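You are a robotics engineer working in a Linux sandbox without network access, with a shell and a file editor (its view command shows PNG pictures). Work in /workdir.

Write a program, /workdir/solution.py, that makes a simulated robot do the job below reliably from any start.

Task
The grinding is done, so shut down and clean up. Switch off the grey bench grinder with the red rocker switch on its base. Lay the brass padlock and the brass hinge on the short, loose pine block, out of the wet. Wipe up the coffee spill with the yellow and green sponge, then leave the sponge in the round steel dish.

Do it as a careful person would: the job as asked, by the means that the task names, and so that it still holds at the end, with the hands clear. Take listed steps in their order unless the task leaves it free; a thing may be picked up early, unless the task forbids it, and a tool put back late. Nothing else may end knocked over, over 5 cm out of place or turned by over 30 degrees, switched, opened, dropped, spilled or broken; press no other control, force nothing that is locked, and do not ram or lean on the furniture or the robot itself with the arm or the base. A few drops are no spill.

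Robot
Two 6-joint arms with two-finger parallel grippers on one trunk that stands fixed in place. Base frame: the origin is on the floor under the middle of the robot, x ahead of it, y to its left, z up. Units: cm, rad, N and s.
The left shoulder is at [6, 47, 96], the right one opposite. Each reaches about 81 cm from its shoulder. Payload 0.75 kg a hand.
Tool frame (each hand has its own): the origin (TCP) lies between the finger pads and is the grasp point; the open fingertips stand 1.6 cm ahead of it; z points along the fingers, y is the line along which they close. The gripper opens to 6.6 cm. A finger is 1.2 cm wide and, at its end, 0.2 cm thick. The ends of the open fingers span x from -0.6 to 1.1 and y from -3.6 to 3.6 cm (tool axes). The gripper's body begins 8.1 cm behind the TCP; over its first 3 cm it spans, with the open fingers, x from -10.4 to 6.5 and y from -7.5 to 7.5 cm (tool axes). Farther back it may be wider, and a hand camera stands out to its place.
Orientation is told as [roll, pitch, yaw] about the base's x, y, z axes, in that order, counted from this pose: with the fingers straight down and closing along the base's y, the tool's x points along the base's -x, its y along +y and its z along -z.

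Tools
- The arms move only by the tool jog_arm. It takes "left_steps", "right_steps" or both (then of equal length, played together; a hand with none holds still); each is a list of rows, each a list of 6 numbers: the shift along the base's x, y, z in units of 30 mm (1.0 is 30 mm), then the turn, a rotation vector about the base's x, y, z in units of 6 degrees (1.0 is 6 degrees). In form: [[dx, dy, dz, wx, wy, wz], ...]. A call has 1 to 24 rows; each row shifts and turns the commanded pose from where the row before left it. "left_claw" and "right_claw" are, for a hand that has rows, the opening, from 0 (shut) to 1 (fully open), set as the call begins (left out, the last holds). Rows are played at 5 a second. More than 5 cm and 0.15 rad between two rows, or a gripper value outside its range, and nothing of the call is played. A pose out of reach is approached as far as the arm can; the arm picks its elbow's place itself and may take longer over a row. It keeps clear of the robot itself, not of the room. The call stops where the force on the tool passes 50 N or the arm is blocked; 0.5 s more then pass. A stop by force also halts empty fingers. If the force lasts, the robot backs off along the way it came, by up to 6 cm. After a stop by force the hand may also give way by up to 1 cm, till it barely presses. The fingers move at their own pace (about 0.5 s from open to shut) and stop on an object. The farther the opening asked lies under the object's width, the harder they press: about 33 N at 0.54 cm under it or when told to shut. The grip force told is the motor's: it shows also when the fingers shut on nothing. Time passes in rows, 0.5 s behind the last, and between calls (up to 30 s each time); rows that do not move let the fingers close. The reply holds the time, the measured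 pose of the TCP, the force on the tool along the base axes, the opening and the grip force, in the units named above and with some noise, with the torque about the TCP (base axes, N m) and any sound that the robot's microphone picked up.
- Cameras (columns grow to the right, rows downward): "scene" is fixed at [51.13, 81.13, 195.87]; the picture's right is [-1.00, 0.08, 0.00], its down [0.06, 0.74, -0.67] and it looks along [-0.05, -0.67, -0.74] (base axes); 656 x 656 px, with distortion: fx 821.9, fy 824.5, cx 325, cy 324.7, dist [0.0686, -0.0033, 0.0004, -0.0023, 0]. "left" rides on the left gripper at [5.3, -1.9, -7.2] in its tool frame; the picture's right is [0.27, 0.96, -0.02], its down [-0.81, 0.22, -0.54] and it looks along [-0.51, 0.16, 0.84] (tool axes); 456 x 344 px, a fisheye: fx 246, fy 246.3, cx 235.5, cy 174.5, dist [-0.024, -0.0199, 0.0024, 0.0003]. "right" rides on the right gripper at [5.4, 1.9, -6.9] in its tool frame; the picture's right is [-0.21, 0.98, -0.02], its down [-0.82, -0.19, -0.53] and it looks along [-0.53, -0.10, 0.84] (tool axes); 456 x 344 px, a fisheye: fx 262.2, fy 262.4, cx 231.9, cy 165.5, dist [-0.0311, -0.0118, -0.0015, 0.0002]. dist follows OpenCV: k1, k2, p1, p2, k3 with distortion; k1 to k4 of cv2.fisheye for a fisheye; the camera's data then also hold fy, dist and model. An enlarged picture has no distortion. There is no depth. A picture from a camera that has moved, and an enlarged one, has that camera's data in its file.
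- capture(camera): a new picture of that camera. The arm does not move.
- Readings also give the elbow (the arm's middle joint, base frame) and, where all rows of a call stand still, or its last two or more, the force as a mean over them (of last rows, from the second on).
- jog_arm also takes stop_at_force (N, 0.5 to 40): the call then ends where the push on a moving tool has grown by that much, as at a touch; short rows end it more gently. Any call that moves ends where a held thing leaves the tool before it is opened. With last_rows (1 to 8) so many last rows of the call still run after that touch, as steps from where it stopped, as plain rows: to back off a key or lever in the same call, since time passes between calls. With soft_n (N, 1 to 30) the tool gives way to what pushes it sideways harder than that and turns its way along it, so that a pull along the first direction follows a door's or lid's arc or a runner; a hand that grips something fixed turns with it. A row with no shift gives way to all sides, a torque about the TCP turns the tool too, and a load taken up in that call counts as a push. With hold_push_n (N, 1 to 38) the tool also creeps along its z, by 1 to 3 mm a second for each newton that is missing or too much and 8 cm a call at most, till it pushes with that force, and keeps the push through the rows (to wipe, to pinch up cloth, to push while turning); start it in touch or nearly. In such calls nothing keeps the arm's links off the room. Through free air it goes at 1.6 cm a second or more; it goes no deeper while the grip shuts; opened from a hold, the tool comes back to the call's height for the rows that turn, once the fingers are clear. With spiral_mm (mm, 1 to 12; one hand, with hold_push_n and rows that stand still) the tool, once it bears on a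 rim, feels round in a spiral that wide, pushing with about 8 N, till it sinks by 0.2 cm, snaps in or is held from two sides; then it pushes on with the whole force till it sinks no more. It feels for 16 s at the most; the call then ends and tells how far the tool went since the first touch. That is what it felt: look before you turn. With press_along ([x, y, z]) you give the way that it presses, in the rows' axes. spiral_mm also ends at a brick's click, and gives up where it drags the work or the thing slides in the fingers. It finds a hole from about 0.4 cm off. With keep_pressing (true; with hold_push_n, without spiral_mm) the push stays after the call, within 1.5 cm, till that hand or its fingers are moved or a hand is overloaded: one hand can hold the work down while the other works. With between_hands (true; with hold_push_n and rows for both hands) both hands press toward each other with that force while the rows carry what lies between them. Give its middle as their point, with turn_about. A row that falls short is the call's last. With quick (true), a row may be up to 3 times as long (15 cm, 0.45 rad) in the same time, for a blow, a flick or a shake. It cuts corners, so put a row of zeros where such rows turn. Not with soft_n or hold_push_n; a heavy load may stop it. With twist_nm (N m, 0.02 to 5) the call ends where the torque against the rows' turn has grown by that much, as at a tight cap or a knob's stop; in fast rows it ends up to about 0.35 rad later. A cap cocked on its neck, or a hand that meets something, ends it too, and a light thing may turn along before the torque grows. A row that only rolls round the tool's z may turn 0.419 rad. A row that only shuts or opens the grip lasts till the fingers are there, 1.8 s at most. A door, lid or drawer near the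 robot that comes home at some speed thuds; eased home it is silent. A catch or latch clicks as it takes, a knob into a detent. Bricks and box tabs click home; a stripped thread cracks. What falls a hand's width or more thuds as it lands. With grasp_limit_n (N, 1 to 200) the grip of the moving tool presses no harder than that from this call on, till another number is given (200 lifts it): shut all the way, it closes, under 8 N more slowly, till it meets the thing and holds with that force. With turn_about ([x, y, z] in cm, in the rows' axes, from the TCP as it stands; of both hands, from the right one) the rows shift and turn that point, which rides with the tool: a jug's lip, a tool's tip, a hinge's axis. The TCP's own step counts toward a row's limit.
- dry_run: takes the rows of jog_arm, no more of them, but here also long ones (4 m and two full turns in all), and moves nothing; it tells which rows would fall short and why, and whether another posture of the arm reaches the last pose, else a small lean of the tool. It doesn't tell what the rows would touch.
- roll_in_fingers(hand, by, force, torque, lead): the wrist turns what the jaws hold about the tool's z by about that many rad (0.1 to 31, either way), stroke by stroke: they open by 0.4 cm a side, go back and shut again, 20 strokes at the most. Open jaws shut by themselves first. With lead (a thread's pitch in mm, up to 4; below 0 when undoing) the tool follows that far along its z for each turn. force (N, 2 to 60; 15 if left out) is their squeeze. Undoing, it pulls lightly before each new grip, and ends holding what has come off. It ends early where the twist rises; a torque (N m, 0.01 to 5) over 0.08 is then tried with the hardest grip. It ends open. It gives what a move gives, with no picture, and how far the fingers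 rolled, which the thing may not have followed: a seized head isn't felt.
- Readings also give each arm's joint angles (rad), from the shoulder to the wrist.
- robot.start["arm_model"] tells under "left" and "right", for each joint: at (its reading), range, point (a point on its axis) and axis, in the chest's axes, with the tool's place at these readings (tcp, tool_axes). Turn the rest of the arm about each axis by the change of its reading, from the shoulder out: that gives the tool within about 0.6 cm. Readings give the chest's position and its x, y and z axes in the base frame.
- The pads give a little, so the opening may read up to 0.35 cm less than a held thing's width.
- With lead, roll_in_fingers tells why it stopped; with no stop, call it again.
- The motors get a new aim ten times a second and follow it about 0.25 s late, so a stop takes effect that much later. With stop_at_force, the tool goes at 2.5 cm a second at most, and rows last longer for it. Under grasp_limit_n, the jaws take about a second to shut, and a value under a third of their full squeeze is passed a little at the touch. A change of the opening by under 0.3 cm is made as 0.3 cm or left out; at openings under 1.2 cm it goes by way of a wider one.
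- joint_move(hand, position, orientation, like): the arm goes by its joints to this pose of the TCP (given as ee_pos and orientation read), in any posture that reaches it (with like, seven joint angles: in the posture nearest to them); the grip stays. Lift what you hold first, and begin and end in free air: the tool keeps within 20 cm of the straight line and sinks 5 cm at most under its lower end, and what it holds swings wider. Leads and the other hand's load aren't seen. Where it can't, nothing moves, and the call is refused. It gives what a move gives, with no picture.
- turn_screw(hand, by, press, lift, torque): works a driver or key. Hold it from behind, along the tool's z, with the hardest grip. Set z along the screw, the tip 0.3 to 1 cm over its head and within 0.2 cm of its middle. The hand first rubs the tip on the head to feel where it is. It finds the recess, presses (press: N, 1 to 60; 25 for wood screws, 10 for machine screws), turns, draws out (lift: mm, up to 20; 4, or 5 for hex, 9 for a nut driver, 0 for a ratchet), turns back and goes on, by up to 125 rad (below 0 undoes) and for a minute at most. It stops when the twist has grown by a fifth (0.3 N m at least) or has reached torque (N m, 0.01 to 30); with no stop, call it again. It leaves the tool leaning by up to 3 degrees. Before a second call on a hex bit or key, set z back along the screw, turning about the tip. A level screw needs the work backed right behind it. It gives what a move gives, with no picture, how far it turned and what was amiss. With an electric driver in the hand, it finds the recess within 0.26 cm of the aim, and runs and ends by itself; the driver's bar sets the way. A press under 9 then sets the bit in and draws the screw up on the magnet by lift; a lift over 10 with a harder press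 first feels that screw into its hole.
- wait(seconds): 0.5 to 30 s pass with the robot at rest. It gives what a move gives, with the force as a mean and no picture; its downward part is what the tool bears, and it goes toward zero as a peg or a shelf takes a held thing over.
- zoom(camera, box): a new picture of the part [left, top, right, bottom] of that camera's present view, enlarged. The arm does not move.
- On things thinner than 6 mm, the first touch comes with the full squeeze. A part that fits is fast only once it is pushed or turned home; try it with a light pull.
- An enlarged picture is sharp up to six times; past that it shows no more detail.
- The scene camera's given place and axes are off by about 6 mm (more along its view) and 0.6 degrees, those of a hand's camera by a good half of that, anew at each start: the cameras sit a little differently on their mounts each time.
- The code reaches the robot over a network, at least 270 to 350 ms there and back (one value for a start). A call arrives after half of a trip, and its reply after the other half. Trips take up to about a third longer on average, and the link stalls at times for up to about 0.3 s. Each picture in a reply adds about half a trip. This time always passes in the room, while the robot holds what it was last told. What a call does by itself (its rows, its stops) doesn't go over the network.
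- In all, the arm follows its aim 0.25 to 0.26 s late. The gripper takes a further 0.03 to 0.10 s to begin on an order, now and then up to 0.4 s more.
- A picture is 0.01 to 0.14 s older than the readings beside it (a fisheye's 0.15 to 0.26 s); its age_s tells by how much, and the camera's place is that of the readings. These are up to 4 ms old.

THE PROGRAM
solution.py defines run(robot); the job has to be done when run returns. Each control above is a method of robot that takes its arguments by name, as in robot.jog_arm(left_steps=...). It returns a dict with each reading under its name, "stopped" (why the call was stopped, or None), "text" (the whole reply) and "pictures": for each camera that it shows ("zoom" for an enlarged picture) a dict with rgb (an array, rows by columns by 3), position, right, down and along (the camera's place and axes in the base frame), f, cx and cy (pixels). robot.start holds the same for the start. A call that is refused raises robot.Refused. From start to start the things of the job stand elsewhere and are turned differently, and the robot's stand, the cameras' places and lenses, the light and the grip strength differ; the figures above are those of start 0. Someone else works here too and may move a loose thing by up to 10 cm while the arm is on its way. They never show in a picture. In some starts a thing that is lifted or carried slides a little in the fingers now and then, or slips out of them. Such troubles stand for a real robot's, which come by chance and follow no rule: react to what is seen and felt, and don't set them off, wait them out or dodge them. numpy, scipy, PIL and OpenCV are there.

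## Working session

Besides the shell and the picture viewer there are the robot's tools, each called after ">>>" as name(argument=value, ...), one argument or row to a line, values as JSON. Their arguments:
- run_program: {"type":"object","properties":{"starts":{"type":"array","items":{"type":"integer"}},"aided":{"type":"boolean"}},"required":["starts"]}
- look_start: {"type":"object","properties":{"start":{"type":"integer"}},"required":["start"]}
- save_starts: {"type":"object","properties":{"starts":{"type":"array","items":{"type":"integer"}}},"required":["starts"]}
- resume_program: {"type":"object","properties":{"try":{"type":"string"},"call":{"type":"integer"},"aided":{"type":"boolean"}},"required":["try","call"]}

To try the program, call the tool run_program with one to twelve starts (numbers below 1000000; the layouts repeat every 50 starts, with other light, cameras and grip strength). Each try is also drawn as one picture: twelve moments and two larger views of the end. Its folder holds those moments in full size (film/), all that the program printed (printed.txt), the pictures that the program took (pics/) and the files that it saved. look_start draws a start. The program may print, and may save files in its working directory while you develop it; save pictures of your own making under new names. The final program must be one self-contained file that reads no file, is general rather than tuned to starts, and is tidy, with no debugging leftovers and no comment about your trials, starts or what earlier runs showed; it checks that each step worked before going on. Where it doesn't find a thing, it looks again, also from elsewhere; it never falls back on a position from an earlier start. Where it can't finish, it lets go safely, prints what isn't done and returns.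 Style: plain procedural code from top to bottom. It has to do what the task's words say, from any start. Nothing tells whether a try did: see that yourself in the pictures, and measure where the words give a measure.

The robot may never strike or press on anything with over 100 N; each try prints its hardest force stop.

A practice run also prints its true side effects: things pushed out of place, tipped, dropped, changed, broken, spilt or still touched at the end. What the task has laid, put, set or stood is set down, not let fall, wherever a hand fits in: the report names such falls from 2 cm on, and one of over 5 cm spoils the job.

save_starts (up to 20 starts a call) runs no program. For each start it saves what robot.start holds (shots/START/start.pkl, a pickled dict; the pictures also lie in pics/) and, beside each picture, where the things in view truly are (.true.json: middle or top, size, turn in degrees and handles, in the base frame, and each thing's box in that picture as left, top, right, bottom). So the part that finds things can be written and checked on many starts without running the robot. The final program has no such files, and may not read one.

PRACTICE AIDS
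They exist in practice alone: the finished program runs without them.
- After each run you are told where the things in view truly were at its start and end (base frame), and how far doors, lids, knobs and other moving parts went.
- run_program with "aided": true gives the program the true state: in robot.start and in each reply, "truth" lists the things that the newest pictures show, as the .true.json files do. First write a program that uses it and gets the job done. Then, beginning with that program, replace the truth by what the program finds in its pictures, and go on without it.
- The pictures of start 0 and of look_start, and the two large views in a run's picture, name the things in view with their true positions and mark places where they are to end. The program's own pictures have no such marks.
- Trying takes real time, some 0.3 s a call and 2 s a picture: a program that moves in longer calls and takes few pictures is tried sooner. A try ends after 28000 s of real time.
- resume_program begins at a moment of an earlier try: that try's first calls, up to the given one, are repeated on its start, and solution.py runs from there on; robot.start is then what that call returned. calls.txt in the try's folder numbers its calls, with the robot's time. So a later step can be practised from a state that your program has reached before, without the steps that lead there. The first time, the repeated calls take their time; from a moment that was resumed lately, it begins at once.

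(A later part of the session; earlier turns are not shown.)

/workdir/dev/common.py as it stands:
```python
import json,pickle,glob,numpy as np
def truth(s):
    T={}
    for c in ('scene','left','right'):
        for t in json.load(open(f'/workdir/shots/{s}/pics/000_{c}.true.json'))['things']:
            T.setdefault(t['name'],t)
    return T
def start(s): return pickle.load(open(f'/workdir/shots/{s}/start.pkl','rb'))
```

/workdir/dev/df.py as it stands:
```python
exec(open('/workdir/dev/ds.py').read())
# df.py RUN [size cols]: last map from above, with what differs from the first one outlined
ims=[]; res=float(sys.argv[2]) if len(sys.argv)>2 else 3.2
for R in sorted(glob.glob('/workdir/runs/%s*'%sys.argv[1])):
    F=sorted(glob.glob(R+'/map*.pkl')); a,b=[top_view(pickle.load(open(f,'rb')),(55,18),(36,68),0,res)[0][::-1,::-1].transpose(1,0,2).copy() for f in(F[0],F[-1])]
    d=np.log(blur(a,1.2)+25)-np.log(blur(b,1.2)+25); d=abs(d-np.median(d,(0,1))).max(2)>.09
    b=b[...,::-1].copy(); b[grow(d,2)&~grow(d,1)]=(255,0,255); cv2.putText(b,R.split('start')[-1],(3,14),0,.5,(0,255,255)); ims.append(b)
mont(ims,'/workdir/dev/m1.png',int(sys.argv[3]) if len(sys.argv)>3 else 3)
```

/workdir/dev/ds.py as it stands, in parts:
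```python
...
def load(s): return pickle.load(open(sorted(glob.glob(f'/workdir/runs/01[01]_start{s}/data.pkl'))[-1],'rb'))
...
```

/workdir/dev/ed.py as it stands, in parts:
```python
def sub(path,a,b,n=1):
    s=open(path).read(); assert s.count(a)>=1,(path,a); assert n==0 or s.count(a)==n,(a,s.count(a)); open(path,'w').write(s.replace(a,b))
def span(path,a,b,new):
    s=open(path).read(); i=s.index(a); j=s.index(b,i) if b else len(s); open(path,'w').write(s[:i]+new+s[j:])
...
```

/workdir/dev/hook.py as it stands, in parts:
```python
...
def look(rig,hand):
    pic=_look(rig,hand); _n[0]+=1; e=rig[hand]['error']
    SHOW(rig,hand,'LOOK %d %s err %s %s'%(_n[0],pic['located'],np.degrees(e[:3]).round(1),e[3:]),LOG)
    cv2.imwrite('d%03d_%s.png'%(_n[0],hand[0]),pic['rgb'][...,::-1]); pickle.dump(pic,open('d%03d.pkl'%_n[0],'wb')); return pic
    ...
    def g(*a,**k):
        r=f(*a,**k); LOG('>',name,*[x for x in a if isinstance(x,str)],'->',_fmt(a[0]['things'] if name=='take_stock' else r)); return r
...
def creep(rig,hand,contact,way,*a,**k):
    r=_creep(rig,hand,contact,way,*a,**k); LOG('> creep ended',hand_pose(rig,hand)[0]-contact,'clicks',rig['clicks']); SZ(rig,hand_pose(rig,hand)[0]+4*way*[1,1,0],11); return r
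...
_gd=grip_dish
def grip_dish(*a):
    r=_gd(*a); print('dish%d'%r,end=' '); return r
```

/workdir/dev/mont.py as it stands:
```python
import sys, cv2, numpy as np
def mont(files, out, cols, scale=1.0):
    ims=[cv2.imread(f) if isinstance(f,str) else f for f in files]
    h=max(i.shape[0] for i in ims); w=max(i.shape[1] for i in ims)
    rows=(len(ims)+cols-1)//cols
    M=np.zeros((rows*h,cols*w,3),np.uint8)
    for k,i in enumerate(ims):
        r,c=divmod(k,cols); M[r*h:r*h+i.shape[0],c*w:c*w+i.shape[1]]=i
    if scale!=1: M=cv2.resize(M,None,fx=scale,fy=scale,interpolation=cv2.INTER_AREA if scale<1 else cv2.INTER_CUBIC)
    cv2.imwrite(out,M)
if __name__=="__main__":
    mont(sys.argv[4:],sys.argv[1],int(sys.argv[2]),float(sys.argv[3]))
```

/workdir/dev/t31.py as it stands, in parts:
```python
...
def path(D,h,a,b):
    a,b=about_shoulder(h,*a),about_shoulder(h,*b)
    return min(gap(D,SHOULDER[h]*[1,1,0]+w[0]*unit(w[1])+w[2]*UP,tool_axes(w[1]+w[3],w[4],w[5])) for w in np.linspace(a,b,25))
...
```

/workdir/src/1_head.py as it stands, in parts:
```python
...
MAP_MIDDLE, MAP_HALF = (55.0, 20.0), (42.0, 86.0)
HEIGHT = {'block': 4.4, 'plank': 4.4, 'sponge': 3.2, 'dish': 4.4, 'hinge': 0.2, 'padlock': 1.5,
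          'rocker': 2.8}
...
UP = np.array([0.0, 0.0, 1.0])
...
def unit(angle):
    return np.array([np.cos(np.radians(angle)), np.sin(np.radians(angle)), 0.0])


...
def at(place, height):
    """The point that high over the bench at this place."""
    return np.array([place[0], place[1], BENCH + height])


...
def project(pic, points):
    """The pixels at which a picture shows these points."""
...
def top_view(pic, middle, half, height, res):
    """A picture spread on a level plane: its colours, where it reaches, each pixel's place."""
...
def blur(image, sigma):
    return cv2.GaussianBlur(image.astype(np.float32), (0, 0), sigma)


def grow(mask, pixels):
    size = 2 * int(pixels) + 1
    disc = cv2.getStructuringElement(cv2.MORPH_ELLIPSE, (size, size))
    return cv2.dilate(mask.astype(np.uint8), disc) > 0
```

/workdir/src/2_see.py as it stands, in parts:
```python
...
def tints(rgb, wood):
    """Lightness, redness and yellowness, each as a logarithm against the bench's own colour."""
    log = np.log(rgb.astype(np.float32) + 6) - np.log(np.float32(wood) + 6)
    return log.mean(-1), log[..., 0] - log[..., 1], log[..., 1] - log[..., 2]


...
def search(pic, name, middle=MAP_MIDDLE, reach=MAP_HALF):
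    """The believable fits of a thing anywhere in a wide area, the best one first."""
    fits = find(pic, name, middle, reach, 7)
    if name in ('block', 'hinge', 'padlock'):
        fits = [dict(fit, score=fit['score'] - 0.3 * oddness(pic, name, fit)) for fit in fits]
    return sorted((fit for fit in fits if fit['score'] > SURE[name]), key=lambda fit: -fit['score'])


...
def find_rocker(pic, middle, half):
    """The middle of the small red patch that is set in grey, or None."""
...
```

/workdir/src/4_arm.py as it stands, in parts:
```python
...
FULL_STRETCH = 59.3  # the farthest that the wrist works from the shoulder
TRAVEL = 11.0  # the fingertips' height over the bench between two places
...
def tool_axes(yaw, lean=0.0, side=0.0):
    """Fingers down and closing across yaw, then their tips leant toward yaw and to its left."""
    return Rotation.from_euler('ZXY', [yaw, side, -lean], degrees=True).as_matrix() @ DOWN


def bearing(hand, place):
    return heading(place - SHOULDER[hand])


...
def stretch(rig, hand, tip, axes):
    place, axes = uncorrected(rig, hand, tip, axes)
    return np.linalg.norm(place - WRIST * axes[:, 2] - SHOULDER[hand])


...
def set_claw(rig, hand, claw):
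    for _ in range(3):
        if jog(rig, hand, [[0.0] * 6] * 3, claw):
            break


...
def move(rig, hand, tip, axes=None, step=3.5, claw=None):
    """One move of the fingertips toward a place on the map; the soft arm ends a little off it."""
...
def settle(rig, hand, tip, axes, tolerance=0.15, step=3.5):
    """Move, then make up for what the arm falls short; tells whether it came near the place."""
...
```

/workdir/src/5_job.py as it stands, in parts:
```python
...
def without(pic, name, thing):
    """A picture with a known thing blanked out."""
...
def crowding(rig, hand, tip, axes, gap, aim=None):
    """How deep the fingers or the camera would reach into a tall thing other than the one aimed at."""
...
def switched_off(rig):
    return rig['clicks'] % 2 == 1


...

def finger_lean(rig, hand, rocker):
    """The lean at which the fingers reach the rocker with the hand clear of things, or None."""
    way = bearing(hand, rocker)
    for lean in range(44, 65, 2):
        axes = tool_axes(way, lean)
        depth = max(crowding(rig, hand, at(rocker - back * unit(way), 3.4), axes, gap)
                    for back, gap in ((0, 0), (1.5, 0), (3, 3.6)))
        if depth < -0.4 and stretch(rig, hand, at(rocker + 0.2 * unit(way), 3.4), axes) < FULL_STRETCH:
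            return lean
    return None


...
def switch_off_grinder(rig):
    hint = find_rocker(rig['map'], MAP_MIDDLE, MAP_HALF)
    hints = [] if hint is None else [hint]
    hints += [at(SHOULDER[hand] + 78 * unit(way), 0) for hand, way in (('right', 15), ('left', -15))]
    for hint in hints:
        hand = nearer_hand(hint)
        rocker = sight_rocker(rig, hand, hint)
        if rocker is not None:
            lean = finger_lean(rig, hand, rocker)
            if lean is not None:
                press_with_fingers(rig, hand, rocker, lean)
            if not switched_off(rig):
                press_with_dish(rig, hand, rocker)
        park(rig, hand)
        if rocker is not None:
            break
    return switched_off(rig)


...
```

```bash
cd /workdir; grep -n "" runs/036_start9/log.txt | sed -n 1,45p | cut -c1-200; python3 dev/df.py 036; cat dev/zm.py
```

```text
1:  park[15] t4 l [ 8.94 20.9  22.87] r26.3 ylS [-83.1  -0.7  -1.3] W43.6 F [  3. -13.   6.] gap 6.61 0.0 
2:  park[15] t8 r [  8.98 -21.1   22.51] r26.1 ylS [83.4 -0.6  1.4] W43.2 F [ 4. 13.  8.] gap 6.61 0.0 
3:SURVEY 1
4:> take_stock -> {spo={pla=[ 40.6 -35.9  86. ] yaw=151.30 siz=1.04 sco=1.27} dis={pla=[ 66.5 -18.8  86. ] yaw=0 siz=1.04 sco=1.42} blo={pla=[44.6 10.1 86. ] yaw=174.00 siz=1.02 sco=1.43} hin={pla=[42
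5:> find_rocker -> [ 79.9 -32.3  88.8]
6:  sight_rocker[25] t26 r [ 63.04 -35.8   10.04] r58.1 ylS [11.3 24.3 -0.2] W53.3 F [-21.  -2.  -4.] gap 6.61 0.1 
7:LOOK 2 True err [ 3.8  2.7 -6. ] [-0.5 -2.8 -0.2] t26 r [ 62.54 -38.59   9.84] r57.2 ylS [ 5.3 22.2  4. ] W53.3 F [-21.  -2.  -4.] gap 6.61 0.1 
8:> find_rocker -> [ 80.3 -32.1  88.8]
9:  sight_rocker[5] t29 r [ 68.38 -34.44   7.05] r63.6 ylS [11.3 39.1 -0. ] W52.6 F [-6. -2.  4.] gap 6.61 0.0 
10:LOOK 3 True err [ 4.8  2.8 -5.9] [-0.39 -2.82 -0.57] t29 r [ 68.49 -34.47   6.68] r63.7 ylS [11.4 39.3  1. ] W52.6 F [-6. -2.  4.] gap 6.61 0.0 
11:> find_rocker -> [ 81.1 -32.   88.8]
12:> finger_lean right -> 60
13:  press_with_fingers[7] t32 r [ 78.23 -32.51   6.5 ] r73.7 ylS [11.4 60.2  0.2] W56.2 F [-26.  -4.   2.] gap 3.61 0.1 
14:  press_with_fingers[3] t34 r [ 78.65 -32.58   5.25] r74.1 ylS [11.  61.3  0.5] W56.2 F [-23.  -5.  14.] gap 3.56 0.0 
15:  press_with_fingers[3] t35 r [ 78.66 -32.55   5.27] r74.1 ylS [10.6 60.9  0.5] W56.3 F [4. 2. 6.] gap 3.58 0.1 ['stops so far: 1, the hardest at 50 N', 'stopped in row 3 (right hand): the force on
16:LOOK 4 False err [ 4.8  2.8 -5.9] [-0.39 -2.82 -0.57] t35 r [ 78.66 -32.55   5.27] r74.1 ylS [10.6 60.9  0.5] W56.3 F [4. 2. 6.] gap 3.58 0.1 ['stops so far: 1, the hardest at 50 N', 'stopped in ro
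17:> find_rocker -> None
18:  press_with_fingers[3] t37 r [ 78.7  -32.73   5.26] r74.1 ylS [10.6 61.   0. ] W56.3 F [-9. -3. -1.] gap 0.0 26.1 ['stops so far: 1, the hardest at 50 N']
19:  press_with_fingers[3] t39 r [ 78.9  -32.1    4.74] r74.4 ylS [11.  60.6  1. ] W56.7 F [-4.  1.  5.] gap 0.0 0.1 ['heard: click', 'stops so far: 2, the hardest at 51 N', 'stopped in row 3 (right h
20:  creep[3] t40 r [ 78.96 -32.09   4.68] r74.5 ylS [11.9 60.7 -0.4] W56.7 F [5. 1. 5.] gap 0.0 0.1 ['stops so far: 3, the hardest at 51 N', 'stopped in row 3 (right hand): the force on the tool pass
21:> creep ended [-1.67  0.01  1.33] clicks 1
22:  press_with_fingers[3] t43 r [ 78.18 -32.66   3.06] r73.6 ylS [11.  59.7  0.1] W55.9 F [31.  6. -6.] gap 0.0 0.0 ['stops so far: 3, the hardest at 51 N']
23:  press_with_fingers[5] t45 r [ 77.33 -32.81   8.98] r72.7 ylS [11.2 59.7  0.1] W55.8 F [31.  7. -2.] gap 0.0 0.1 ['stops so far: 3, the hardest at 51 N']
24:  press_with_fingers[6] t47 r [ 65.49 -35.05  11.75] r60.7 ylS [11.3 30.7 -0.2] W54.4 F [23.  6.  1.] gap 0.0 0.0 ['stops so far: 3, the hardest at 51 N']
25:  park[25] t54 r [  9.13 -20.68  24.04] r26.5 ylS [83.2  0.7  0.3] W47.6 F [ 2. 14.  7.] gap 0.0 0.0 ['stops so far: 3, the hardest at 51 N']
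26:> lies_on_block padlock -> False
27:  hover_over[16] t58 l [45.66 26.07  8.45] r44.8 ylS [-8.4 29.3 -0.8] W39.2 F [-2.  0.  4.] gap 6.61 0.0 ['stops so far: 3, the hardest at 51 N']
28:LOOK 6 True err [ 3.9 -0.2 -2.5] [ 0.   -0.93 -0.67] t58 l [45.66 25.15  7.78] r45.3 ylS [-11.   28.8   3.1] W39.2 F [-2.  0.  4.] gap 6.61 0.0 ['stops so far: 3, the hardest at 51 N']
29:> spot padlock -> {pla=[51.4 24.4 86. ] yaw=350.00 siz=1.08 sco=0.95}
30:  hover_over[4] t61 l [49.82 24.77  5.31] r49.1 ylS [-9.9 29.8  0.2] W41.0 F [-14.   7.  -1.] gap 6.61 0.0 ['stops so far: 3, the hardest at 51 N']
31:LOOK 7 True err [ 4.1 -0.  -2.8] [-0.07 -1.08 -0.88] t61 l [49.75 24.62  5.11] r49.1 ylS [-10.1  29.6   0.3] W41.0 F [-14.   7.  -1.] gap 6.61 0.0 ['stops so far: 3, the hardest at 51 N']
32:> spot padlock -> {pla=[51.4 24.5 86. ] yaw=351.30 siz=1.08 sco=1.00}
33:> hover_over left padlock -> ((0,0),30)
34:  grip_brass[3] t64 l [49.88 24.56  5.15] r49.3 ylS [-10.4  29.8  -0. ] W41.1 F [-11.   5.   0.] gap 5.91 0.0 ['stops so far: 3, the hardest at 51 N']
35:  grip_brass[4] t66 l [51.18 24.47  2.33] r50.5 ylS [-8.9 29.8  0.3] W41.4 F [-13.   7.   1.] gap 5.91 0.0 ['stops so far: 3, the hardest at 51 N']
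36:  grip_brass[2] t67 l [51.47 24.45  2.6 ] r50.8 ylS [-8.5 30.1 -0.2] W41.6 F [-12.   7.  -0.] gap 5.91 0.0 ['stops so far: 3, the hardest at 51 N']
37:LOOK 8 True err [ 4.2  0.  -2.7] [-0.04 -1.19 -0.91] t67 l [51.5  24.35  2.57] r50.8 ylS [-8.4 30.1 -0. ] W41.6 F [-12.   7.  -0.] gap 5.91 0.0 ['stops so far: 3, the hardest at 51 N']
38:  creep[3] t69 l [51.44 24.47  2.23] r50.7 ylS [-8.5 30.2  0.1] W41.4 F [ 4. -2.  7.] gap 5.91 0.0 ['stops so far: 3, the hardest at 51 N']
39:  creep[2] t70 l [51.49 24.43  1.95] r50.8 ylS [-8.5 30.  -0.2] W41.4 F [ 3. -3.  6.] gap 5.91 0.1 ['stops so far: 3, the hardest at 51 N']
40:  creep[2] t72 l [51.38 24.44  1.65] r50.7 ylS [-8.8 30.  -0.1] W41.2 F [ 4. -3.  7.] gap 5.91 0.1 ['stops so far: 3, the hardest at 51 N']
41:  creep[2] t73 l [51.38 24.48  1.29] r50.7 ylS [-9.  30.1 -0. ] W41.1 F [ 4. -2.  7.] gap 5.91 0.1 ['stops so far: 3, the hardest at 51 N']
42:  creep[3] t74 l [51.53 24.44  0.99] r50.8 ylS [-8.9 29.8  0.3] W41.3 F [-14.   7.   1.] gap 5.91 0.1 ['stops so far: 3, the hardest at 51 N']
43:  creep[3] t76 l [51.36 24.49  0.67] r50.6 ylS [-8.1 30.1  0. ] W40.9 F [ 4. -1.  7.] gap 5.91 0.0 ['stops so far: 3, the hardest at 51 N']
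44:  creep[2] t78 l [51.32 24.36  0.51] r50.7 ylS [-8.9 29.6 -0.1] W41.0 F [-0. -2.  9.] gap 5.88 0.1 ['stops so far: 3, the hardest at 51 N']
45:> creep ended [-0.12 -0.08  0.23] clicks 1
import sys,glob,cv2,numpy as np; sys.path.insert(0,'/workdir/dev')
from mont import mont
# zm.py size cols RUNGLOB:slice ...
size,cols=int(sys.argv[1]),int(sys.argv[2]); F=[]
for a in sys.argv[3:]:
    r,sl=a.split('@'); f=sorted(glob.glob(sorted(glob.glob('/workdir/runs/%s'%r))[-1]+'/d[0-9]*.png'))
    if ':' in sl: F+=eval('f['+sl+']')
    else: F+=[x for n in sl.split(',') for x in f if '/d%03d'%int(n) in x]
def one(i):
    m=cv2.imread(i)
    if m.shape[0]==m.shape[1]: c=m.shape[0]//8; m=m[c:-c]
    k=size/m.shape[1]; m=cv2.resize(m,None,fx=k,fy=k,interpolation=cv2.INTER_AREA); cv2.putText(m,i.split('start')[-1][:-4],(3,14),0,0.5,(0,255,255),1); return m
mont([one(i) for i in F],'/workdir/dev/m1.png',cols)
```

View /workdir/dev/m1.png

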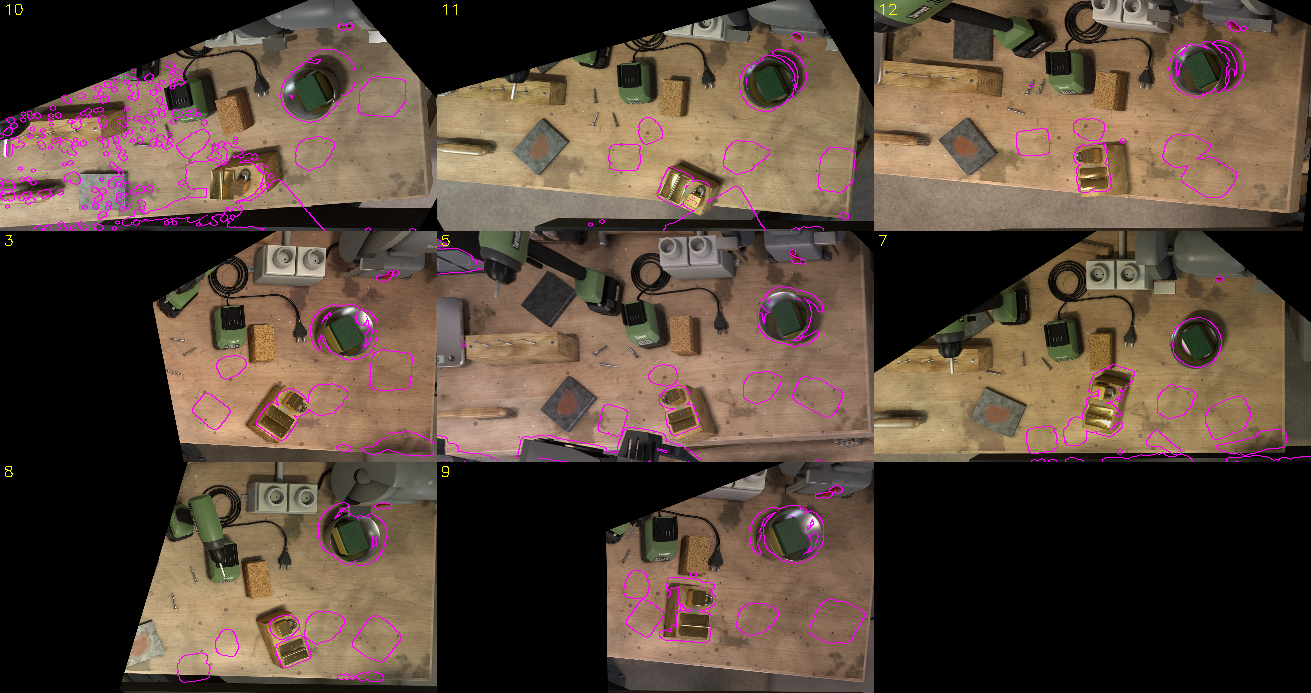

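```bash
cd /workdir && python3 dev/zm.py 456 3 '036_start9@2,3,4,5' '036_start7@3,4' '036_start3@3,4' '036_start11@3' ; for r in runs/03[0-6]_start*; do if [ -f $r/log.txt ]; then echo $r $(grep -E "find_rocker|finger_lean" $r/log.txt | sed 's/> find_rocker -> //; s/> finger_lean right ->/L/; s/ *88.8//' | tr '\n' ' ') $(grep -m1 "creep ended" $r/log.txt); fi; done
```

```text
runs/030_start0 [ 81.1 -23.5] [ 81.4 -23.3] [ 81.9 -23.2] L None > creep ended [-0.03 0. 0.06] clicks 1
runs/030_start19 [ 81.5 -23.1] [ 81.6 -23.] [ 81.7 -23.2] L 64 None > creep ended [ 0.62 0.16 -0.09] clicks 1
runs/030_start25 [ 88.3 -33.5] [ 88.7 -33.4] [ 89.2 -33.4] L None > creep ended [-0.35 0.01 -0.07] clicks 1
runs/030_start26 [85.3 31.1] [85.7 31.1] [86.1 31.] > finger_lean left -> None > creep ended [ 0.28 0.02 -0.01] clicks 1
runs/030_start39 [84. 23.3] [84.3 23.3] [84.8 23.3] > finger_lean left -> None > creep ended [ 0.3 -0.02 -0.1 ] clicks 1
runs/030_start4 [ 84.6 -36.4] [ 84.9 -35.7] [ 85.3 -35.7] L None
runs/031_start1 [ 80.3 -31.3] [ 80.2 -30.2] [ 80.7 -30.1] L None > creep ended [ 0.64 0.02 -0.02] clicks 1
runs/031_start2 [ 82.7 -26.3] [ 83. -26.3] [ 83.5 -26.2] L None > creep ended [-0.16 0.04 0.02] clicks 1
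runs/031_start25 [ 88.3 -33.5] [ 88.7 -33.4] [ 89.3 -33.4] L None > creep ended [-0.22 0.05 0. ] clicks 1
runs/031_start30 [ 78.6 -23.7] [ 79. -23.7] [ 79.5 -23.6] L None > creep ended [-0.03 0.07 -0.05] clicks 1
runs/031_start35 [ 84.6 -35.6] [ 84.9 -35.6] [ 85.6 -35.4] L None > creep ended [-0.44 0.03 -0.01] clicks 1
runs/031_start4 [ 84.6 -36.4] [ 85. -35.6] [ 85.4 -35.7] L None > creep ended [ 0.14 0.06 -0. ] clicks 1
runs/034_start15 [ 79.2 -32.4] [ 79.8 -31.2] [ 80.4 -31.2] L None > creep ended [-0.57 0.11 0.13] clicks 1
runs/034_start21 [ 81.9 -32.] [ 82.4 -32.] [ 82.9 -32.] L 62 None > creep ended [-1.03 -0.13 -0. ] clicks 1
runs/034_start28 [82.4 23.4] [83. 23.4] [83.5 23.3] > finger_lean left -> None > creep ended [-0.54 -0.15 -0.06] clicks 1
runs/034_start35 [ 84.6 -35.6] [ 84.9 -35.6] [ 85.4 -35.5] L None > creep ended [-0.12 -0.02 0.08] clicks 1
runs/034_start68 [ 81.6 -20.7] [ 82. -20.6] [ 82.5 -20.5] L None > creep ended [-0.38 0.02 -0. ] clicks 1
runs/034_start83 [ 76.8 -22.9] [ 77.1 -23.1] [ 77.4 -23.1] L 52 None > creep ended [-0.86 -0.33 -0.04] clicks 1
runs/035_start15 [ 79.2 -32.4] [ 79.9 -31.2] [ 80.3 -31.2] L None > creep ended [-0.75 -0.03 -0.05] clicks 1
runs/035_start18 [ 80.5 -21.8] [ 81.1 -21.3] [ 81.5 -21.3] L None > creep ended [-0.66 -0.08 -0.09] clicks 1
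runs/035_start54 [ 85.7 -35.1] [ 86.3 -35.1] [ 86.9 -35.1] L None > creep ended [-0.32 0.05 -0.04] clicks 1
runs/035_start6 [ 83.6 -34.1] [ 83.9 -34.] [ 84.3 -33.9] L None > creep ended [-0.19 -0.07 -0.04] clicks 1
runs/035_start83 [ 76.8 -22.9] [ 77.1 -23.2] [ 77.4 -23.1] L 52 None > creep ended [-0.8 -0.31 -0.04] clicks 1
runs/035_start85 [ 85.8 -36.1] [ 86.3 -36.2] [ 87.2 -36.1] L None > creep ended [-0.71 -0.01 -0.01] clicks 1
runs/036_start10 [ 83.2 -23.2] [ 83.8 -23.4] [ 84.3 -23.3] L None > creep ended [-0.15 0.06 0.01] clicks 1
runs/036_start11 [ 79.2 -27.2] [ 79.6 -27.2] [ 80. -27.1] L 58 None > creep ended [-0.98 -0.25 -0.06] clicks 1
runs/036_start12 [ 81.6 -28.4] [ 82. -28.4] [ 82.4 -28.4] L None > creep ended [-0.5 0.1 0.01] clicks 1
runs/036_start3 [ 75.7 -31.7] [ 75.8 -31.8] [ 76.2 -31.8] L 44 None > creep ended [-0.83 -0.16 0.04] clicks 1
runs/036_start5 [ 80.6 -27.5] [ 80.8 -27.4] [ 81.2 -27.3] L None > creep ended [ 0.46 -0.11 -0.07] clicks 1
runs/036_start7 [ 76. -22.1] [ 76.4 -22.1] [ 76.8 -22.] L 48 None > creep ended [-0.88 -0.34 0.16] clicks 1
runs/036_start8 [ 77.5 -30.7] [ 77.9 -30.5] [ 78.6 -30.5] L None > creep ended [-0.22 0.17 0.09] clicks 1
runs/036_start9 [ 79.9 -32.3] [ 80.3 -32.1] [ 81.1 -32.] L 60 None > creep ended [-1.67 0.01 1.33] clicks 1
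```

View /workdir/dev/m1.png

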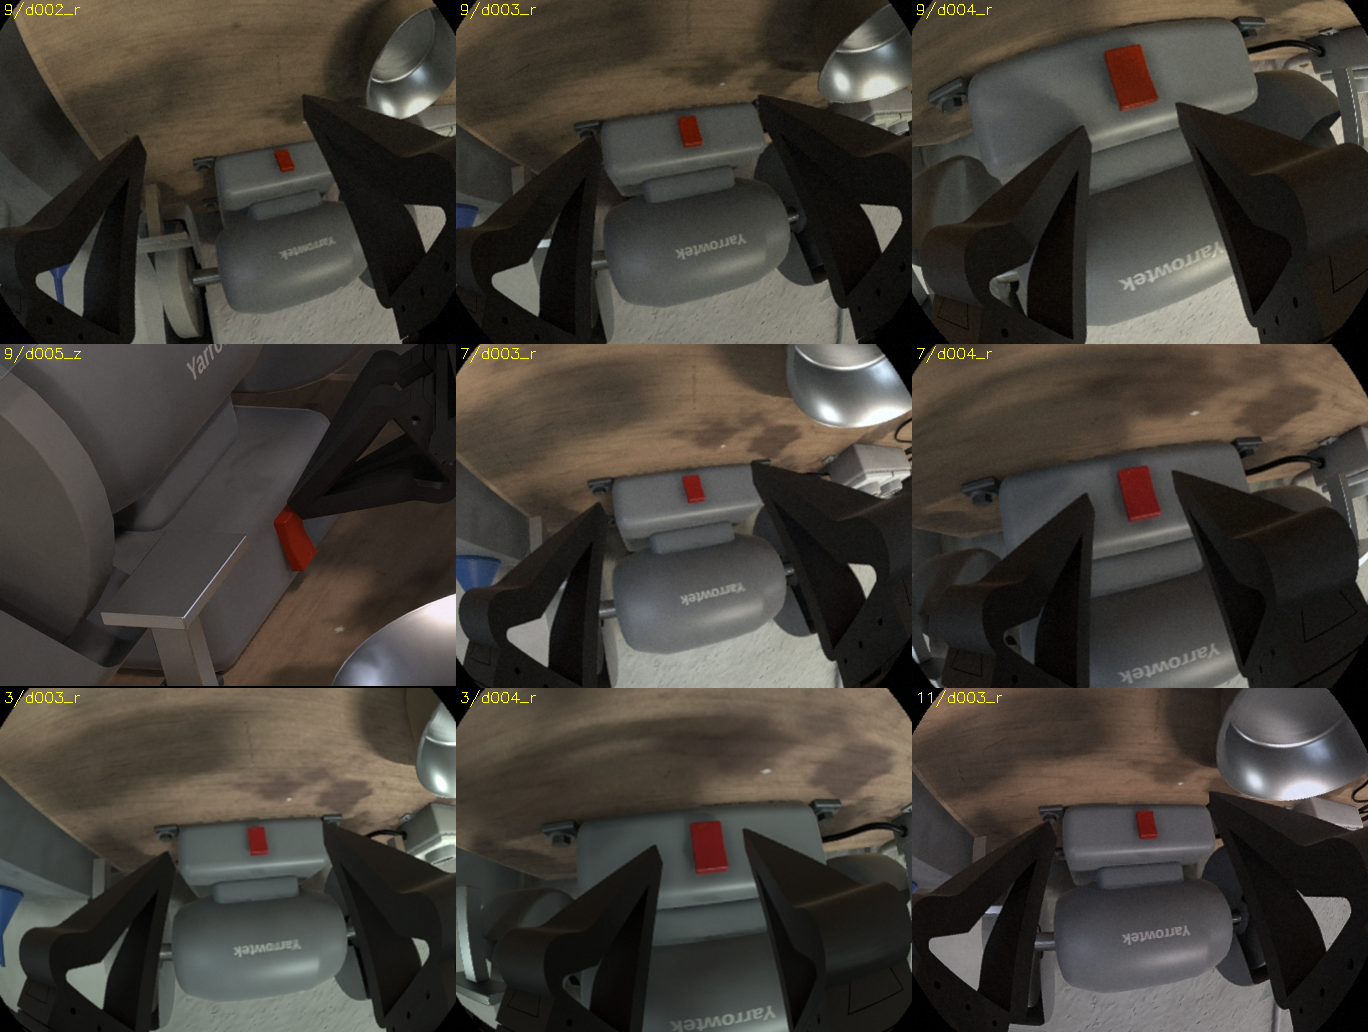

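```bash
cd /workdir && cat dev/ed.py; cat > dev/t40.py <<'E'
exec(open('/workdir/dev/ds.py').read())
import pickle,glob,re
def rocker_ahead(pic, rocker, way):
    across, up = np.mgrid[-3:3:61j, -2.5:2.5:51j]
    places = rocker + across[..., None] * unit(way + 90) + up[..., None] * UP
    rgb = cv2.remap(pic['rgb'], project(pic, places).astype(np.float32), None, cv2.INTER_LINEAR)
    red = tints(rgb, pic['wood'])[1] > 0.4
    return places[red].mean(0), red.sum(), np.ptp(places[red][:,2]), np.ptp(across[red])
for r in ['034_start21','034_start83','035_start83','036_start3','036_start7','036_start9','036_start11']:
    P=[pickle.load(open(f'runs/{r}/d00{k}.pkl','rb')) for k in (2,3,4)]
    m=pickle.load(open(f'runs/{r}/map001.pkl','rb'))
    h=find_rocker(m,MAP_MIDDLE,MAP_HALF); a=find_rocker(P[0],h,16); b=find_rocker(P[1],a,6)
    way=bearing('right',b)
    c=rocker_ahead(P[2],b-1.3*unit(way),way)
    # triangulate
    def tri(rays):
        A=sum(np.eye(3)-np.outer(d,d)/(d@d) for o,d in rays); B=sum((np.eye(3)-np.outer(d,d)/(d@d))@o for o,d in rays); return np.linalg.solve(A,B)
    R=[(p['position'],x-p['position']) for p,x in ((m,h),(P[0],a),(P[1],b),(P[2],c[0]))]
    print(r,P[2]['located'],b.round(2),'ahead',(c[0]-b+1.3*unit(way)).round(2),c[1:],'tri map+close',tri([R[0],R[2]]).round(2),'close+ahead',tri(R[2:]).round(2),'cam',P[1]['position'].round(1))
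E
python3 dev/t40.py
```

```text
def sub(path,a,b,n=1):
    s=open(path).read(); assert s.count(a)>=1,(path,a); assert n==0 or s.count(a)==n,(a,s.count(a)); open(path,'w').write(s.replace(a,b))
def span(path,a,b,new):
    s=open(path).read(); i=s.index(a); j=s.index(b,i) if b else len(s); open(path,'w').write(s[:i]+new+s[j:])
G,S,H,A,J=['/workdir/src/'+f for f in('1_head.py','2_see.py','3_hand.py','4_arm.py','5_job.py')]
034_start21 True [ 82.89 -32.    88.8 ] ahead [-0.04  0.19  0.  ] (np.int64(374), np.float64(2.4000000000000057), np.float64(1.4000000000000004)) tri map+close [ 81.94 -32.1   89.16] close+ahead [ 83.26 -31.99  88.65] cam [ 61.  -34.3  97.1]
034_start83 True [ 77.42 -23.14  88.8 ] ahead [-0.02  0.07  0.02] (np.int64(365), np.float64(2.5), np.float64(1.5)) tri map+close [ 76.69 -23.32  89.1 ] close+ahead [ 78.53 -22.87  88.39] cam [ 56.3 -28.8  96.5]
035_start83 True [ 77.4  -23.14  88.8 ] ahead [-0.03  0.09  0.06] (np.int64(377), np.float64(2.5), np.float64(1.5)) tri map+close [ 76.69 -23.32  89.1 ] close+ahead [ 78.33 -22.92  88.45] cam [ 56.2 -28.9  96.6]
036_start3 True [ 76.22 -31.77  88.8 ] ahead [-0.02  0.1   0.12] (np.int64(374), np.float64(2.3999999999999915), np.float64(1.5)) tri map+close [ 75.69 -31.78  88.88] close+ahead [ 78.23 -31.59  88.08] cam [ 53.7 -34.4  96.7]
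036_start7 True [ 76.83 -21.99  88.8 ] ahead [-0.03  0.09  0.07] (np.int64(381), np.float64(2.5), np.float64(1.5)) tri map+close [ 76.03 -22.21  89.09] close+ahead [ 77.96 -21.71  88.37] cam [ 55.1 -28.2  96.7]
036_start9 False [ 81.12 -32.01  88.8 ] ahead [-0.05  0.27  0.26] (np.int64(453), np.float64(2.6999999999999886), np.float64(1.7999999999999998)) tri map+close [ 79.88 -32.13  89.07] close+ahead [ 81.18 -31.91  88.79] cam [ 59.3 -35.4  96.1]
036_start11 True [ 80.02 -27.07  88.8 ] ahead [ 0.01 -0.04  0.05] (np.int64(398), np.float64(2.5), np.float64(1.5)) tri map+close [ 79.18 -27.27  89.12] close+ahead [ 80.44 -27.1   88.62] cam [ 59.4 -31.2  96.9]
```

```bash
cd /workdir && cat > /tmp/e.py <<'E'
exec(open('dev/ed.py').read())
span(J,'def finger_lean','def grip_dish','''def finger_lean(rig, hand, face):
    """The lean at which the fingers reach the rocker with the hand clear of things, or None."""
    way = bearing(hand, face)
    for lean in range(44, 65, 2):
        axes = tool_axes(way, lean)
        tips = [at(face + ahead * unit(way), 3.4) for ahead in (-3, -1.5, 0.6)]
        clear = all(crowding(rig, hand, tip, axes, 0) < -0.4 for tip in tips)
        if clear and stretch(rig, hand, tips[-1], axes) < FULL_STRETCH:
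            return lean
    return None


def press_with_fingers(rig, hand, face, lean):
    """Push the rocker's raised upper half with the shut fingers."""
    way = bearing(hand, face)
    axes, forward = tool_axes(way, lean), unit(way)
    set_claw(rig, hand, 0)
    for back, height in ((4.5, 7), (2.8, 3.6)):
        settle(rig, hand, at(face - back * forward, height), axes, 0.4, step=1.5)
        look(rig, hand)
    for height in (3.35, 3.0, 3.7):
        settle(rig, hand, at(face - 2 * forward, height), axes, 0.2)
        creep(rig, hand, at(face, height), forward, axes, 1.4, 1.8, 0.9)
        move(rig, hand, at(face - 2.8 * forward, height + 0.5), axes, step=1.5)
        if switched_off(rig):
            break
    move(rig, hand, at(face - 4 * forward, 9), axes, step=2)
    move(rig, hand, at(face - 15 * forward, TRAVEL), tool_axes(way, 30))


''')
sub(J,'''            lean = finger_lean(rig, hand, rocker)
            if lean is not None:
                press_with_fingers(rig, hand, rocker, lean)
''','''            face = rocker - 1.3 * unit(bearing(hand, rocker))
            lean = finger_lean(rig, hand, face)
            if lean is not None:
                press_with_fingers(rig, hand, face, lean)
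''')
E
python3 /tmp/e.py; grep -nE "^>|LOOK|SCENE|SURVEY" runs/036_start3/log.txt | awk -F: '$1>75' | cut -c1-150 | grep -vE "creep ended|hover_over" | sed -n 1,50p
```

```text
77:LOOK 15 True err [-0.1 -3.4 -1.3] [-0.03 -0.27  0.08] t116 l [30.88 19.76  9.36] r36.9 ylS [50.1 25.1 -0.1] W44.1 F [-9. 13. -3.] gap 6.6 0.0 
78:> spot hinge -> {pla=[34.6 20.4 86. ] yaw=52.70 siz=1.04 sco=1.17}
80:LOOK 16 True err [ 0.  -3.2 -1.4] [-0.05 -0.27  0.17] t119 l [33.55 19.22  5.51] r39.1 ylS [52.5 24.9  0.4] W44.7 F [-10.  12.  -0.] gap 6.6 0.1 
81:> spot hinge -> {pla=[34.6 20.3 86. ] yaw=52.70 siz=1.04 sco=1.37}
85:LOOK 17 True err [ 0.  -3.  -1.7] [-0.09 -0.27  0.23] t124 l [34.48 20.29  2.14] r39.0 ylS [52.2 24.9  0.4] W43.3 F [ 1. -3.  7.] gap 2.81 0.0 
95:> pick left hinge -> {gri=(0,0) lea=25 hei=0.44 hom=([35.  20.3 86.4],arr3)}
96:> pose_on_block left hinge -> ([31.2  3.5 86. ],234.00,25)
99:LOOK 19 True err [ 0.2 -3.   0.4] [-0.02 -0.17 -0.71] t148 l [31.32  3.81  5.98] r50.1 ylS [-123.8   22.8   -3.7] W51.6 F [-14.  16.  -4.] gap 0.66
100:SCENE 20
101:> spot block -> {pla=[33.8  1.8 86. ] yaw=144.00 siz=0.96 sco=0.68}
102:> spot block -> {pla=[34.2  2.8 86. ] yaw=144.60 siz=0.98 sco=0.88}
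103:> target_stayed left hinge block -> False
104:> pose_on_block left hinge -> ([31.8  4.5 86. ],234.60,25)
107:LOOK 21 True err [ 0.2 -3.   0.4] [-0.04 -0.09 -0.75] t154 l [31.62  4.65  7.04] r49.5 ylS [-125.6   25.1    0.1] W50.3 F [ 16. -18.  -0.] gap 0.6
108:SCENE 22
109:> spot block -> {pla=[33.5  1.9 86. ] yaw=144.60 siz=1.00 sco=0.47}
110:> spot block -> {pla=[34.4  4.  86. ] yaw=146.00 siz=1.06 sco=0.76}
111:> target_stayed left hinge block -> False
114:SCENE 23
115:> spot block -> {pla=[37.9 -9.  86. ] yaw=77.30 siz=0.94 sco=0.68}
131:> set_down left hinge -> True
135:> put left hinge block -> None
137:SURVEY 26
138:> take_stock -> {spo={pla=[ 46.8 -33.8  86. ] yaw=-4.00 siz=0.98 sco=1.56} dis={pla=[ 57.6 -18.2  86. ] yaw=0 siz=0.98 sco=1.40} blo={pla=[33.6  1
139:> lies_on_block hinge -> False
141:LOOK 27 True err [-0.2 -3.5 -1.4] [-0.05 -0.29  0.08] t216 l [29.9  20.61  9.78] r35.6 ylS [48.2 26.1  0.5] W43.2 F [-8. 13. -3.] gap 6.6 0.1 
142:> spot hinge -> {pla=[34.2 20.8 86. ] yaw=50.00 siz=1.02 sco=1.12}
144:LOOK 28 True err [-0.1 -3.3 -1.6] [-0.13 -0.26  0.2 ] t219 l [33.14 19.76  5.45] r38.5 ylS [50.  24.7  0.3] W43.8 F [-9. 12.  0.] gap 6.6 0.2 
145:> spot hinge -> {pla=[34.1 20.8 86. ] yaw=50.00 siz=1.04 sco=1.37}
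149:LOOK 29 True err [-0.1 -3.1 -1.8] [-0.16 -0.36  0.26] t224 l [33.94 20.69  2.16] r38.4 ylS [49.6 24.7  0.4] W42.3 F [ 2. -3.  6.] gap 2.81 0.1 
159:> pick left hinge -> {gri=(0,0) lea=25 hei=0.49 hom=([34.4 20.7 86.5],arr3)}
160:> pose_on_block left hinge -> ([31.2  3.6 86. ],233.40,25)
163:LOOK 31 False err [-0.1 -3.1 -1.8] [-0.16 -0.36  0.26] t245 l [31.31  3.85  6.78] r50.0 ylS [-126.7   23.1   -3.3] W51.4 F [-14.  16.  -3.] gap 0.
164:SCENE 32
165:> spot block -> {pla=[34.2  0.2 86. ] yaw=142.00 siz=0.98 sco=0.63}
166:> spot block -> {pla=[34.5  3.1 86. ] yaw=146.00 siz=0.98 sco=0.83}
167:> target_stayed left hinge block -> False
170:SCENE 33
171:> spot block -> {pla=[37.5 -9.  86. ] yaw=82.00 siz=0.94 sco=0.58}
184:> set_down left hinge -> True
188:> put left hinge block -> None
190:SURVEY 36
191:> take_stock -> {spo={pla=[ 46.8 -33.8  86. ] yaw=-4.00 siz=0.98 sco=1.56} dis={pla=[ 57.6 -18.2  86. ] yaw=0 siz=0.98 sco=1.41} blo={pla=[33.6  1
192:> lies_on_block hinge -> False
194:LOOK 37 True err [ 0.  -4.1  0.7] [ 0.29 -0.35 -0.45] t299 l [20.41 22.89 21.22] r28.1 ylS [-57.7   0.2   0.4] W43.9 F [-2.  0.  4.] gap 6.6 0.0 
196:LOOK 38 True err [ 1.2 -4.   0.7] [ 0.2  -0.09 -0.42] t302 l [27.44 29.29 22.32] r27.8 ylS [-40.   -0.2   1. ] W44.8 F [-4.  2. -9.] gap 6.6 0.1 
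198:LOOK 39 True err [ 2.4 -3.7  0.9] [-0.04 -0.   -0.41] t304 l [31.9  37.45 22.17] r27.6 ylS [-19.8  -0.3   0.8] W44.8 F [ 4. -3.  5.] gap 6.6 0.1 
200:LOOK 40 False err [ 2.4 -3.7  0.9] [-0.04 -0.   -0.41] t307 l [33.22 51.75 21.89] r27.6 ylS [ 9.9 -0.5  0.3] W45.0 F [-8. -3. -6.] gap 6.6 0.1 
202:LOOK 41 False err [ 2.4 -3.7  0.9] [-0.04 -0.   -0.41] t309 l [27.52 64.59 22.02] r27.8 ylS [40.2 -0.1  0.1] W45.2 F [-9. -8. -8.] gap 6.6 0.0 
205:LOOK 42 True err [-3.3 -0.6  4.9] [ 0.24  0.55 -0.21] t318 r [ 27.22 -28.57  22.17] r28.1 ylS [45.8  3.3  1.3] W42.7 F [-8. -5. -8.] gap 6.57 0.0 
```

```bash
cd /workdir && cat > dev/tv.py <<'E'
# tv.py RUN x y half height files... : top views of saved pictures round a place
import sys
exec(open('/workdir/dev/ds.py').read())
sys.path.insert(0,'/workdir/dev')
from mont import mont
import pickle,glob
r=sys.argv[1]; x,y,half,h=map(float,sys.argv[2:6]); out=[]
for n in sys.argv[6:]:
    f=(glob.glob(f'runs/{r}/map{int(n):03d}.pkl')+glob.glob(f'runs/{r}/d{int(n):03d}.pkl'))[0]
    p=pickle.load(open(f,'rb')); rgb,shown,_=top_view(p,(x,y),half,h,160/half)
    rgb=(rgb*np.where(shown,1,0.5)[...,None]).astype(np.uint8)
    m=np.ascontiguousarray(rgb.transpose(1,0,2)[::-1,::-1,::-1]); cv2.putText(m,n,(3,14),0,0.5,(0,255,255),1); out.append(m)
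mont(out,'/workdir/dev/m1.png',4)
E
python3 dev/tv.py 036_start3 34 2 18 4.4 1 19 20 21 22 23 31 33; sed -n 96,115p runs/036_start3/log.txt | cut -c1-130 | grep -v "^>"
```

```text
  rise[7] t140 l [34.7  20.37  7.66] r39.2 ylS [52.8 25.1  0.9] W45.4 F [ -0.   0. -11.] gap 0.66 29.0 
  put[30] t148 l [31.26  3.71  6.92] r50.1 ylS [-125.9   22.9   -3.6] W51.6 F [-14.  16.  -4.] gap 0.66 28.8 
LOOK 19 True err [ 0.2 -3.   0.4] [-0.02 -0.17 -0.71] t148 l [31.32  3.81  5.98] r50.1 ylS [-123.8   22.8   -3.7] W51.6 F [-14.  1
SCENE 20
  rise[4] t153 l [31.4   3.72  8.19] r50.2 ylS [-123.9   22.4   -4.1] W52.6 F [ -0.   1. -10.] gap 0.66 29.0 
  put[3] t154 l [31.63  4.58  7.08] r49.6 ylS [-125.6   25.1    0.1] W50.3 F [ 16. -18.  -0.] gap 0.66 28.6 
LOOK 21 True err [ 0.2 -3.   0.4] [-0.04 -0.09 -0.75] t154 l [31.62  4.65  7.04] r49.5 ylS [-125.6   25.1    0.1] W50.3 F [ 16. -1
SCENE 22
  rise[3] t159 l [31.73  4.56  7.98] r49.6 ylS [-125.4   25.2    0.1] W50.8 F [ -3.   1. -10.] gap 0.66 28.9 
  put[30] t167 l [34.65 20.26  7.89] r39.2 ylS [52.3 25.4  3.4] W46.4 F [-10.  14.  -6.] gap 0.66 28.6 
SCENE 23
```

View /workdir/dev/m1.png

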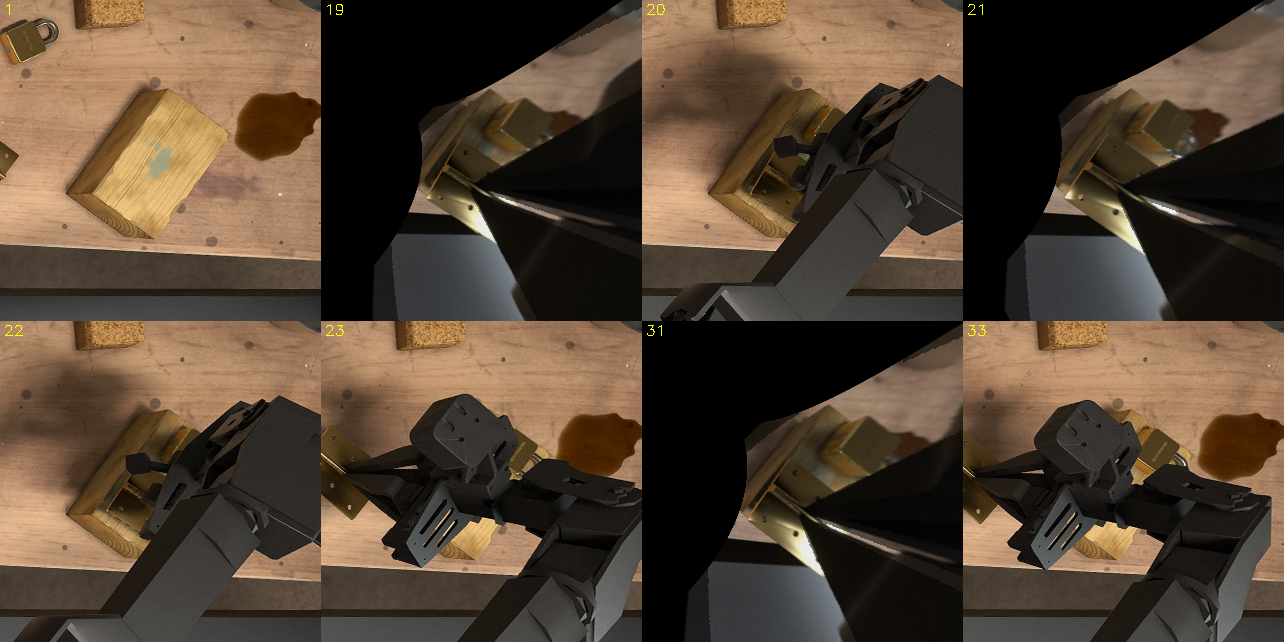

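```bash
cd /workdir && cat > dev/t41.py <<'E'
exec(open('/workdir/dev/ds.py').read())
import pickle,glob,re,time
def pattern(pic, name, place, half):
    rgb, shown, _ = top_view(pic, place, half, HEIGHT[name], 4)
    light = tints(rgb, pic['wood'])[0]
    return np.clip(blur(light, 0.7) - blur(light, 2), -0.04, 0.04) * ~grow(~shown | (light < -1.2), 2)
def shifted(before, after, name, thing):
    own = ~top_view(without(before, name, thing), thing['place'], 14, HEIGHT[name], 4)[1]
    model = pattern(before, name, thing['place'], 14) * own
    scores = cv2.matchTemplate(pattern(after, name, thing['place'], 25), model, cv2.TM_CCORR)/(model**2).sum()
    _,s,_,peak=cv2.minMaxLoc(scores); z=scores[43:46,43:46].max(); sd=scores.std()
    cv2.circle(scores,(44,44),3,-1,-1)
    return (np.array(peak)-44)/4, z, scores.max(), sd
for r in sorted(glob.glob('runs/03[1-6]_start*')):
    try: L=open(r+'/log.txt').read().split('\n')
    except: continue
    out=[]
    for l in L:
        if l.startswith('SURVEY'): m=int(l.split()[1])
        if l.startswith('SCENE'): s=int(l.split()[1])
        if l.startswith('> take_stock'): T=l
        if l.startswith('> target_stayed'):
            name=l.split()[4]; g=re.search(name[:3]+r'=\{pla=\[([^\]]*)\] yaw=(\S+)',T)
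            if not g: continue
            th={'place':np.array(g.group(1).split(),float),'yaw':float(g.group(2))}
            a,b=[pickle.load(open(r+'/map%03d.pkl'%k,'rb')) for k in (m,s)]
            d,z,o,sd=shifted(a,b,name,th)
            out.append('%s%s %.2f/%.2f%s'%(name[0],l.split()[-1][0],z,o,'' if abs(d).max()<0.3 else ' (%.1f,%.1f)#%d'%(*d,s)))
    print(r[5:],' | '.join(out))
E
python3 dev/t41.py
```

```text
031_start1 bT 0.57/0.26 | bT 0.28/0.16 | dT 0.44/0.16
031_start2 bT 0.47/0.18 | bT 0.56/0.14 | dT 0.26/0.14
031_start25 bF 0.10/0.11 (11.0,10.0)#15 | bF 0.14/0.11 | bT 0.20/0.14 | dT 0.51/0.13
031_start30 bT 0.66/0.13 | bT 0.67/0.15 | dF 0.11/0.30 (0.8,0.5)#38 | dT 0.13/0.36 (0.8,0.5)#40
031_start35 bF 0.54/0.32 | bF 0.78/0.36 | bT 0.46/0.29
031_start4 bT 0.75/0.24 | bT 0.30/0.11 | dT 0.53/0.17
034_start15 bF 0.09/0.53 (-0.8,-10.0)#15 | bT 0.08/0.52 (-0.8,-10.0)#17 | bT 0.36/0.13 | dT 0.55/0.17
034_start21 bT 0.64/0.26 | bT 0.54/0.14 | dT 0.24/0.12
034_start28 bT 0.81/0.31 | bT 0.69/0.25 | dT 0.55/0.16
034_start35 bT 0.43/0.21 | bT 0.73/0.23 | dT 0.33/0.25
034_start68 bT 0.77/0.26 | bT 0.53/0.16 | dT 0.56/0.20
034_start83 bT 0.81/0.22 | bT 0.58/0.19
035_start15 bT 0.80/0.25 | bT 0.46/0.14 | dT 0.44/0.13
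035_start18 bT 0.63/0.28 | bT 0.40/0.15 | dT 0.53/0.10
035_start54 bT 0.42/0.16 | bT 0.42/0.15 | dT 0.09/0.14 (10.8,7.8)#43
035_start6 bT 0.60/0.25 | bT 0.43/0.19 | dT 0.45/0.15
035_start83 bT 0.85/0.25 | bT 0.61/0.20 | dT 0.63/0.24
035_start85 bT 0.38/0.19 | bT 0.67/0.25 | dT 0.24/0.17
036_start10 bT 0.60/0.24 | bT 0.45/0.12 | dT 0.36/0.21
036_start11 bT 0.52/0.26 | bT 0.60/0.24 | dT 0.16/0.13
036_start12 bT 0.80/0.25 | bT 0.39/0.12 | dT 0.42/0.21
036_start3 bT 0.26/0.16 | bF 0.27/0.15 | bF 0.28/0.15 | bF 0.25/0.13 | bF 0.25/0.15 | dT 0.58/0.20
036_start5 bT 0.86/0.30 | bT 0.63/0.16 | dT 0.55/0.20
036_start7 bT 0.72/0.35 | bT 0.45/0.23 | dT 0.13/0.12
036_start8 bT 0.36/0.19 | bT 0.36/0.15 | dT 0.48/0.13
036_start9 bT 0.52/0.21 | bT 0.40/0.16 | dT 0.57/0.16
```

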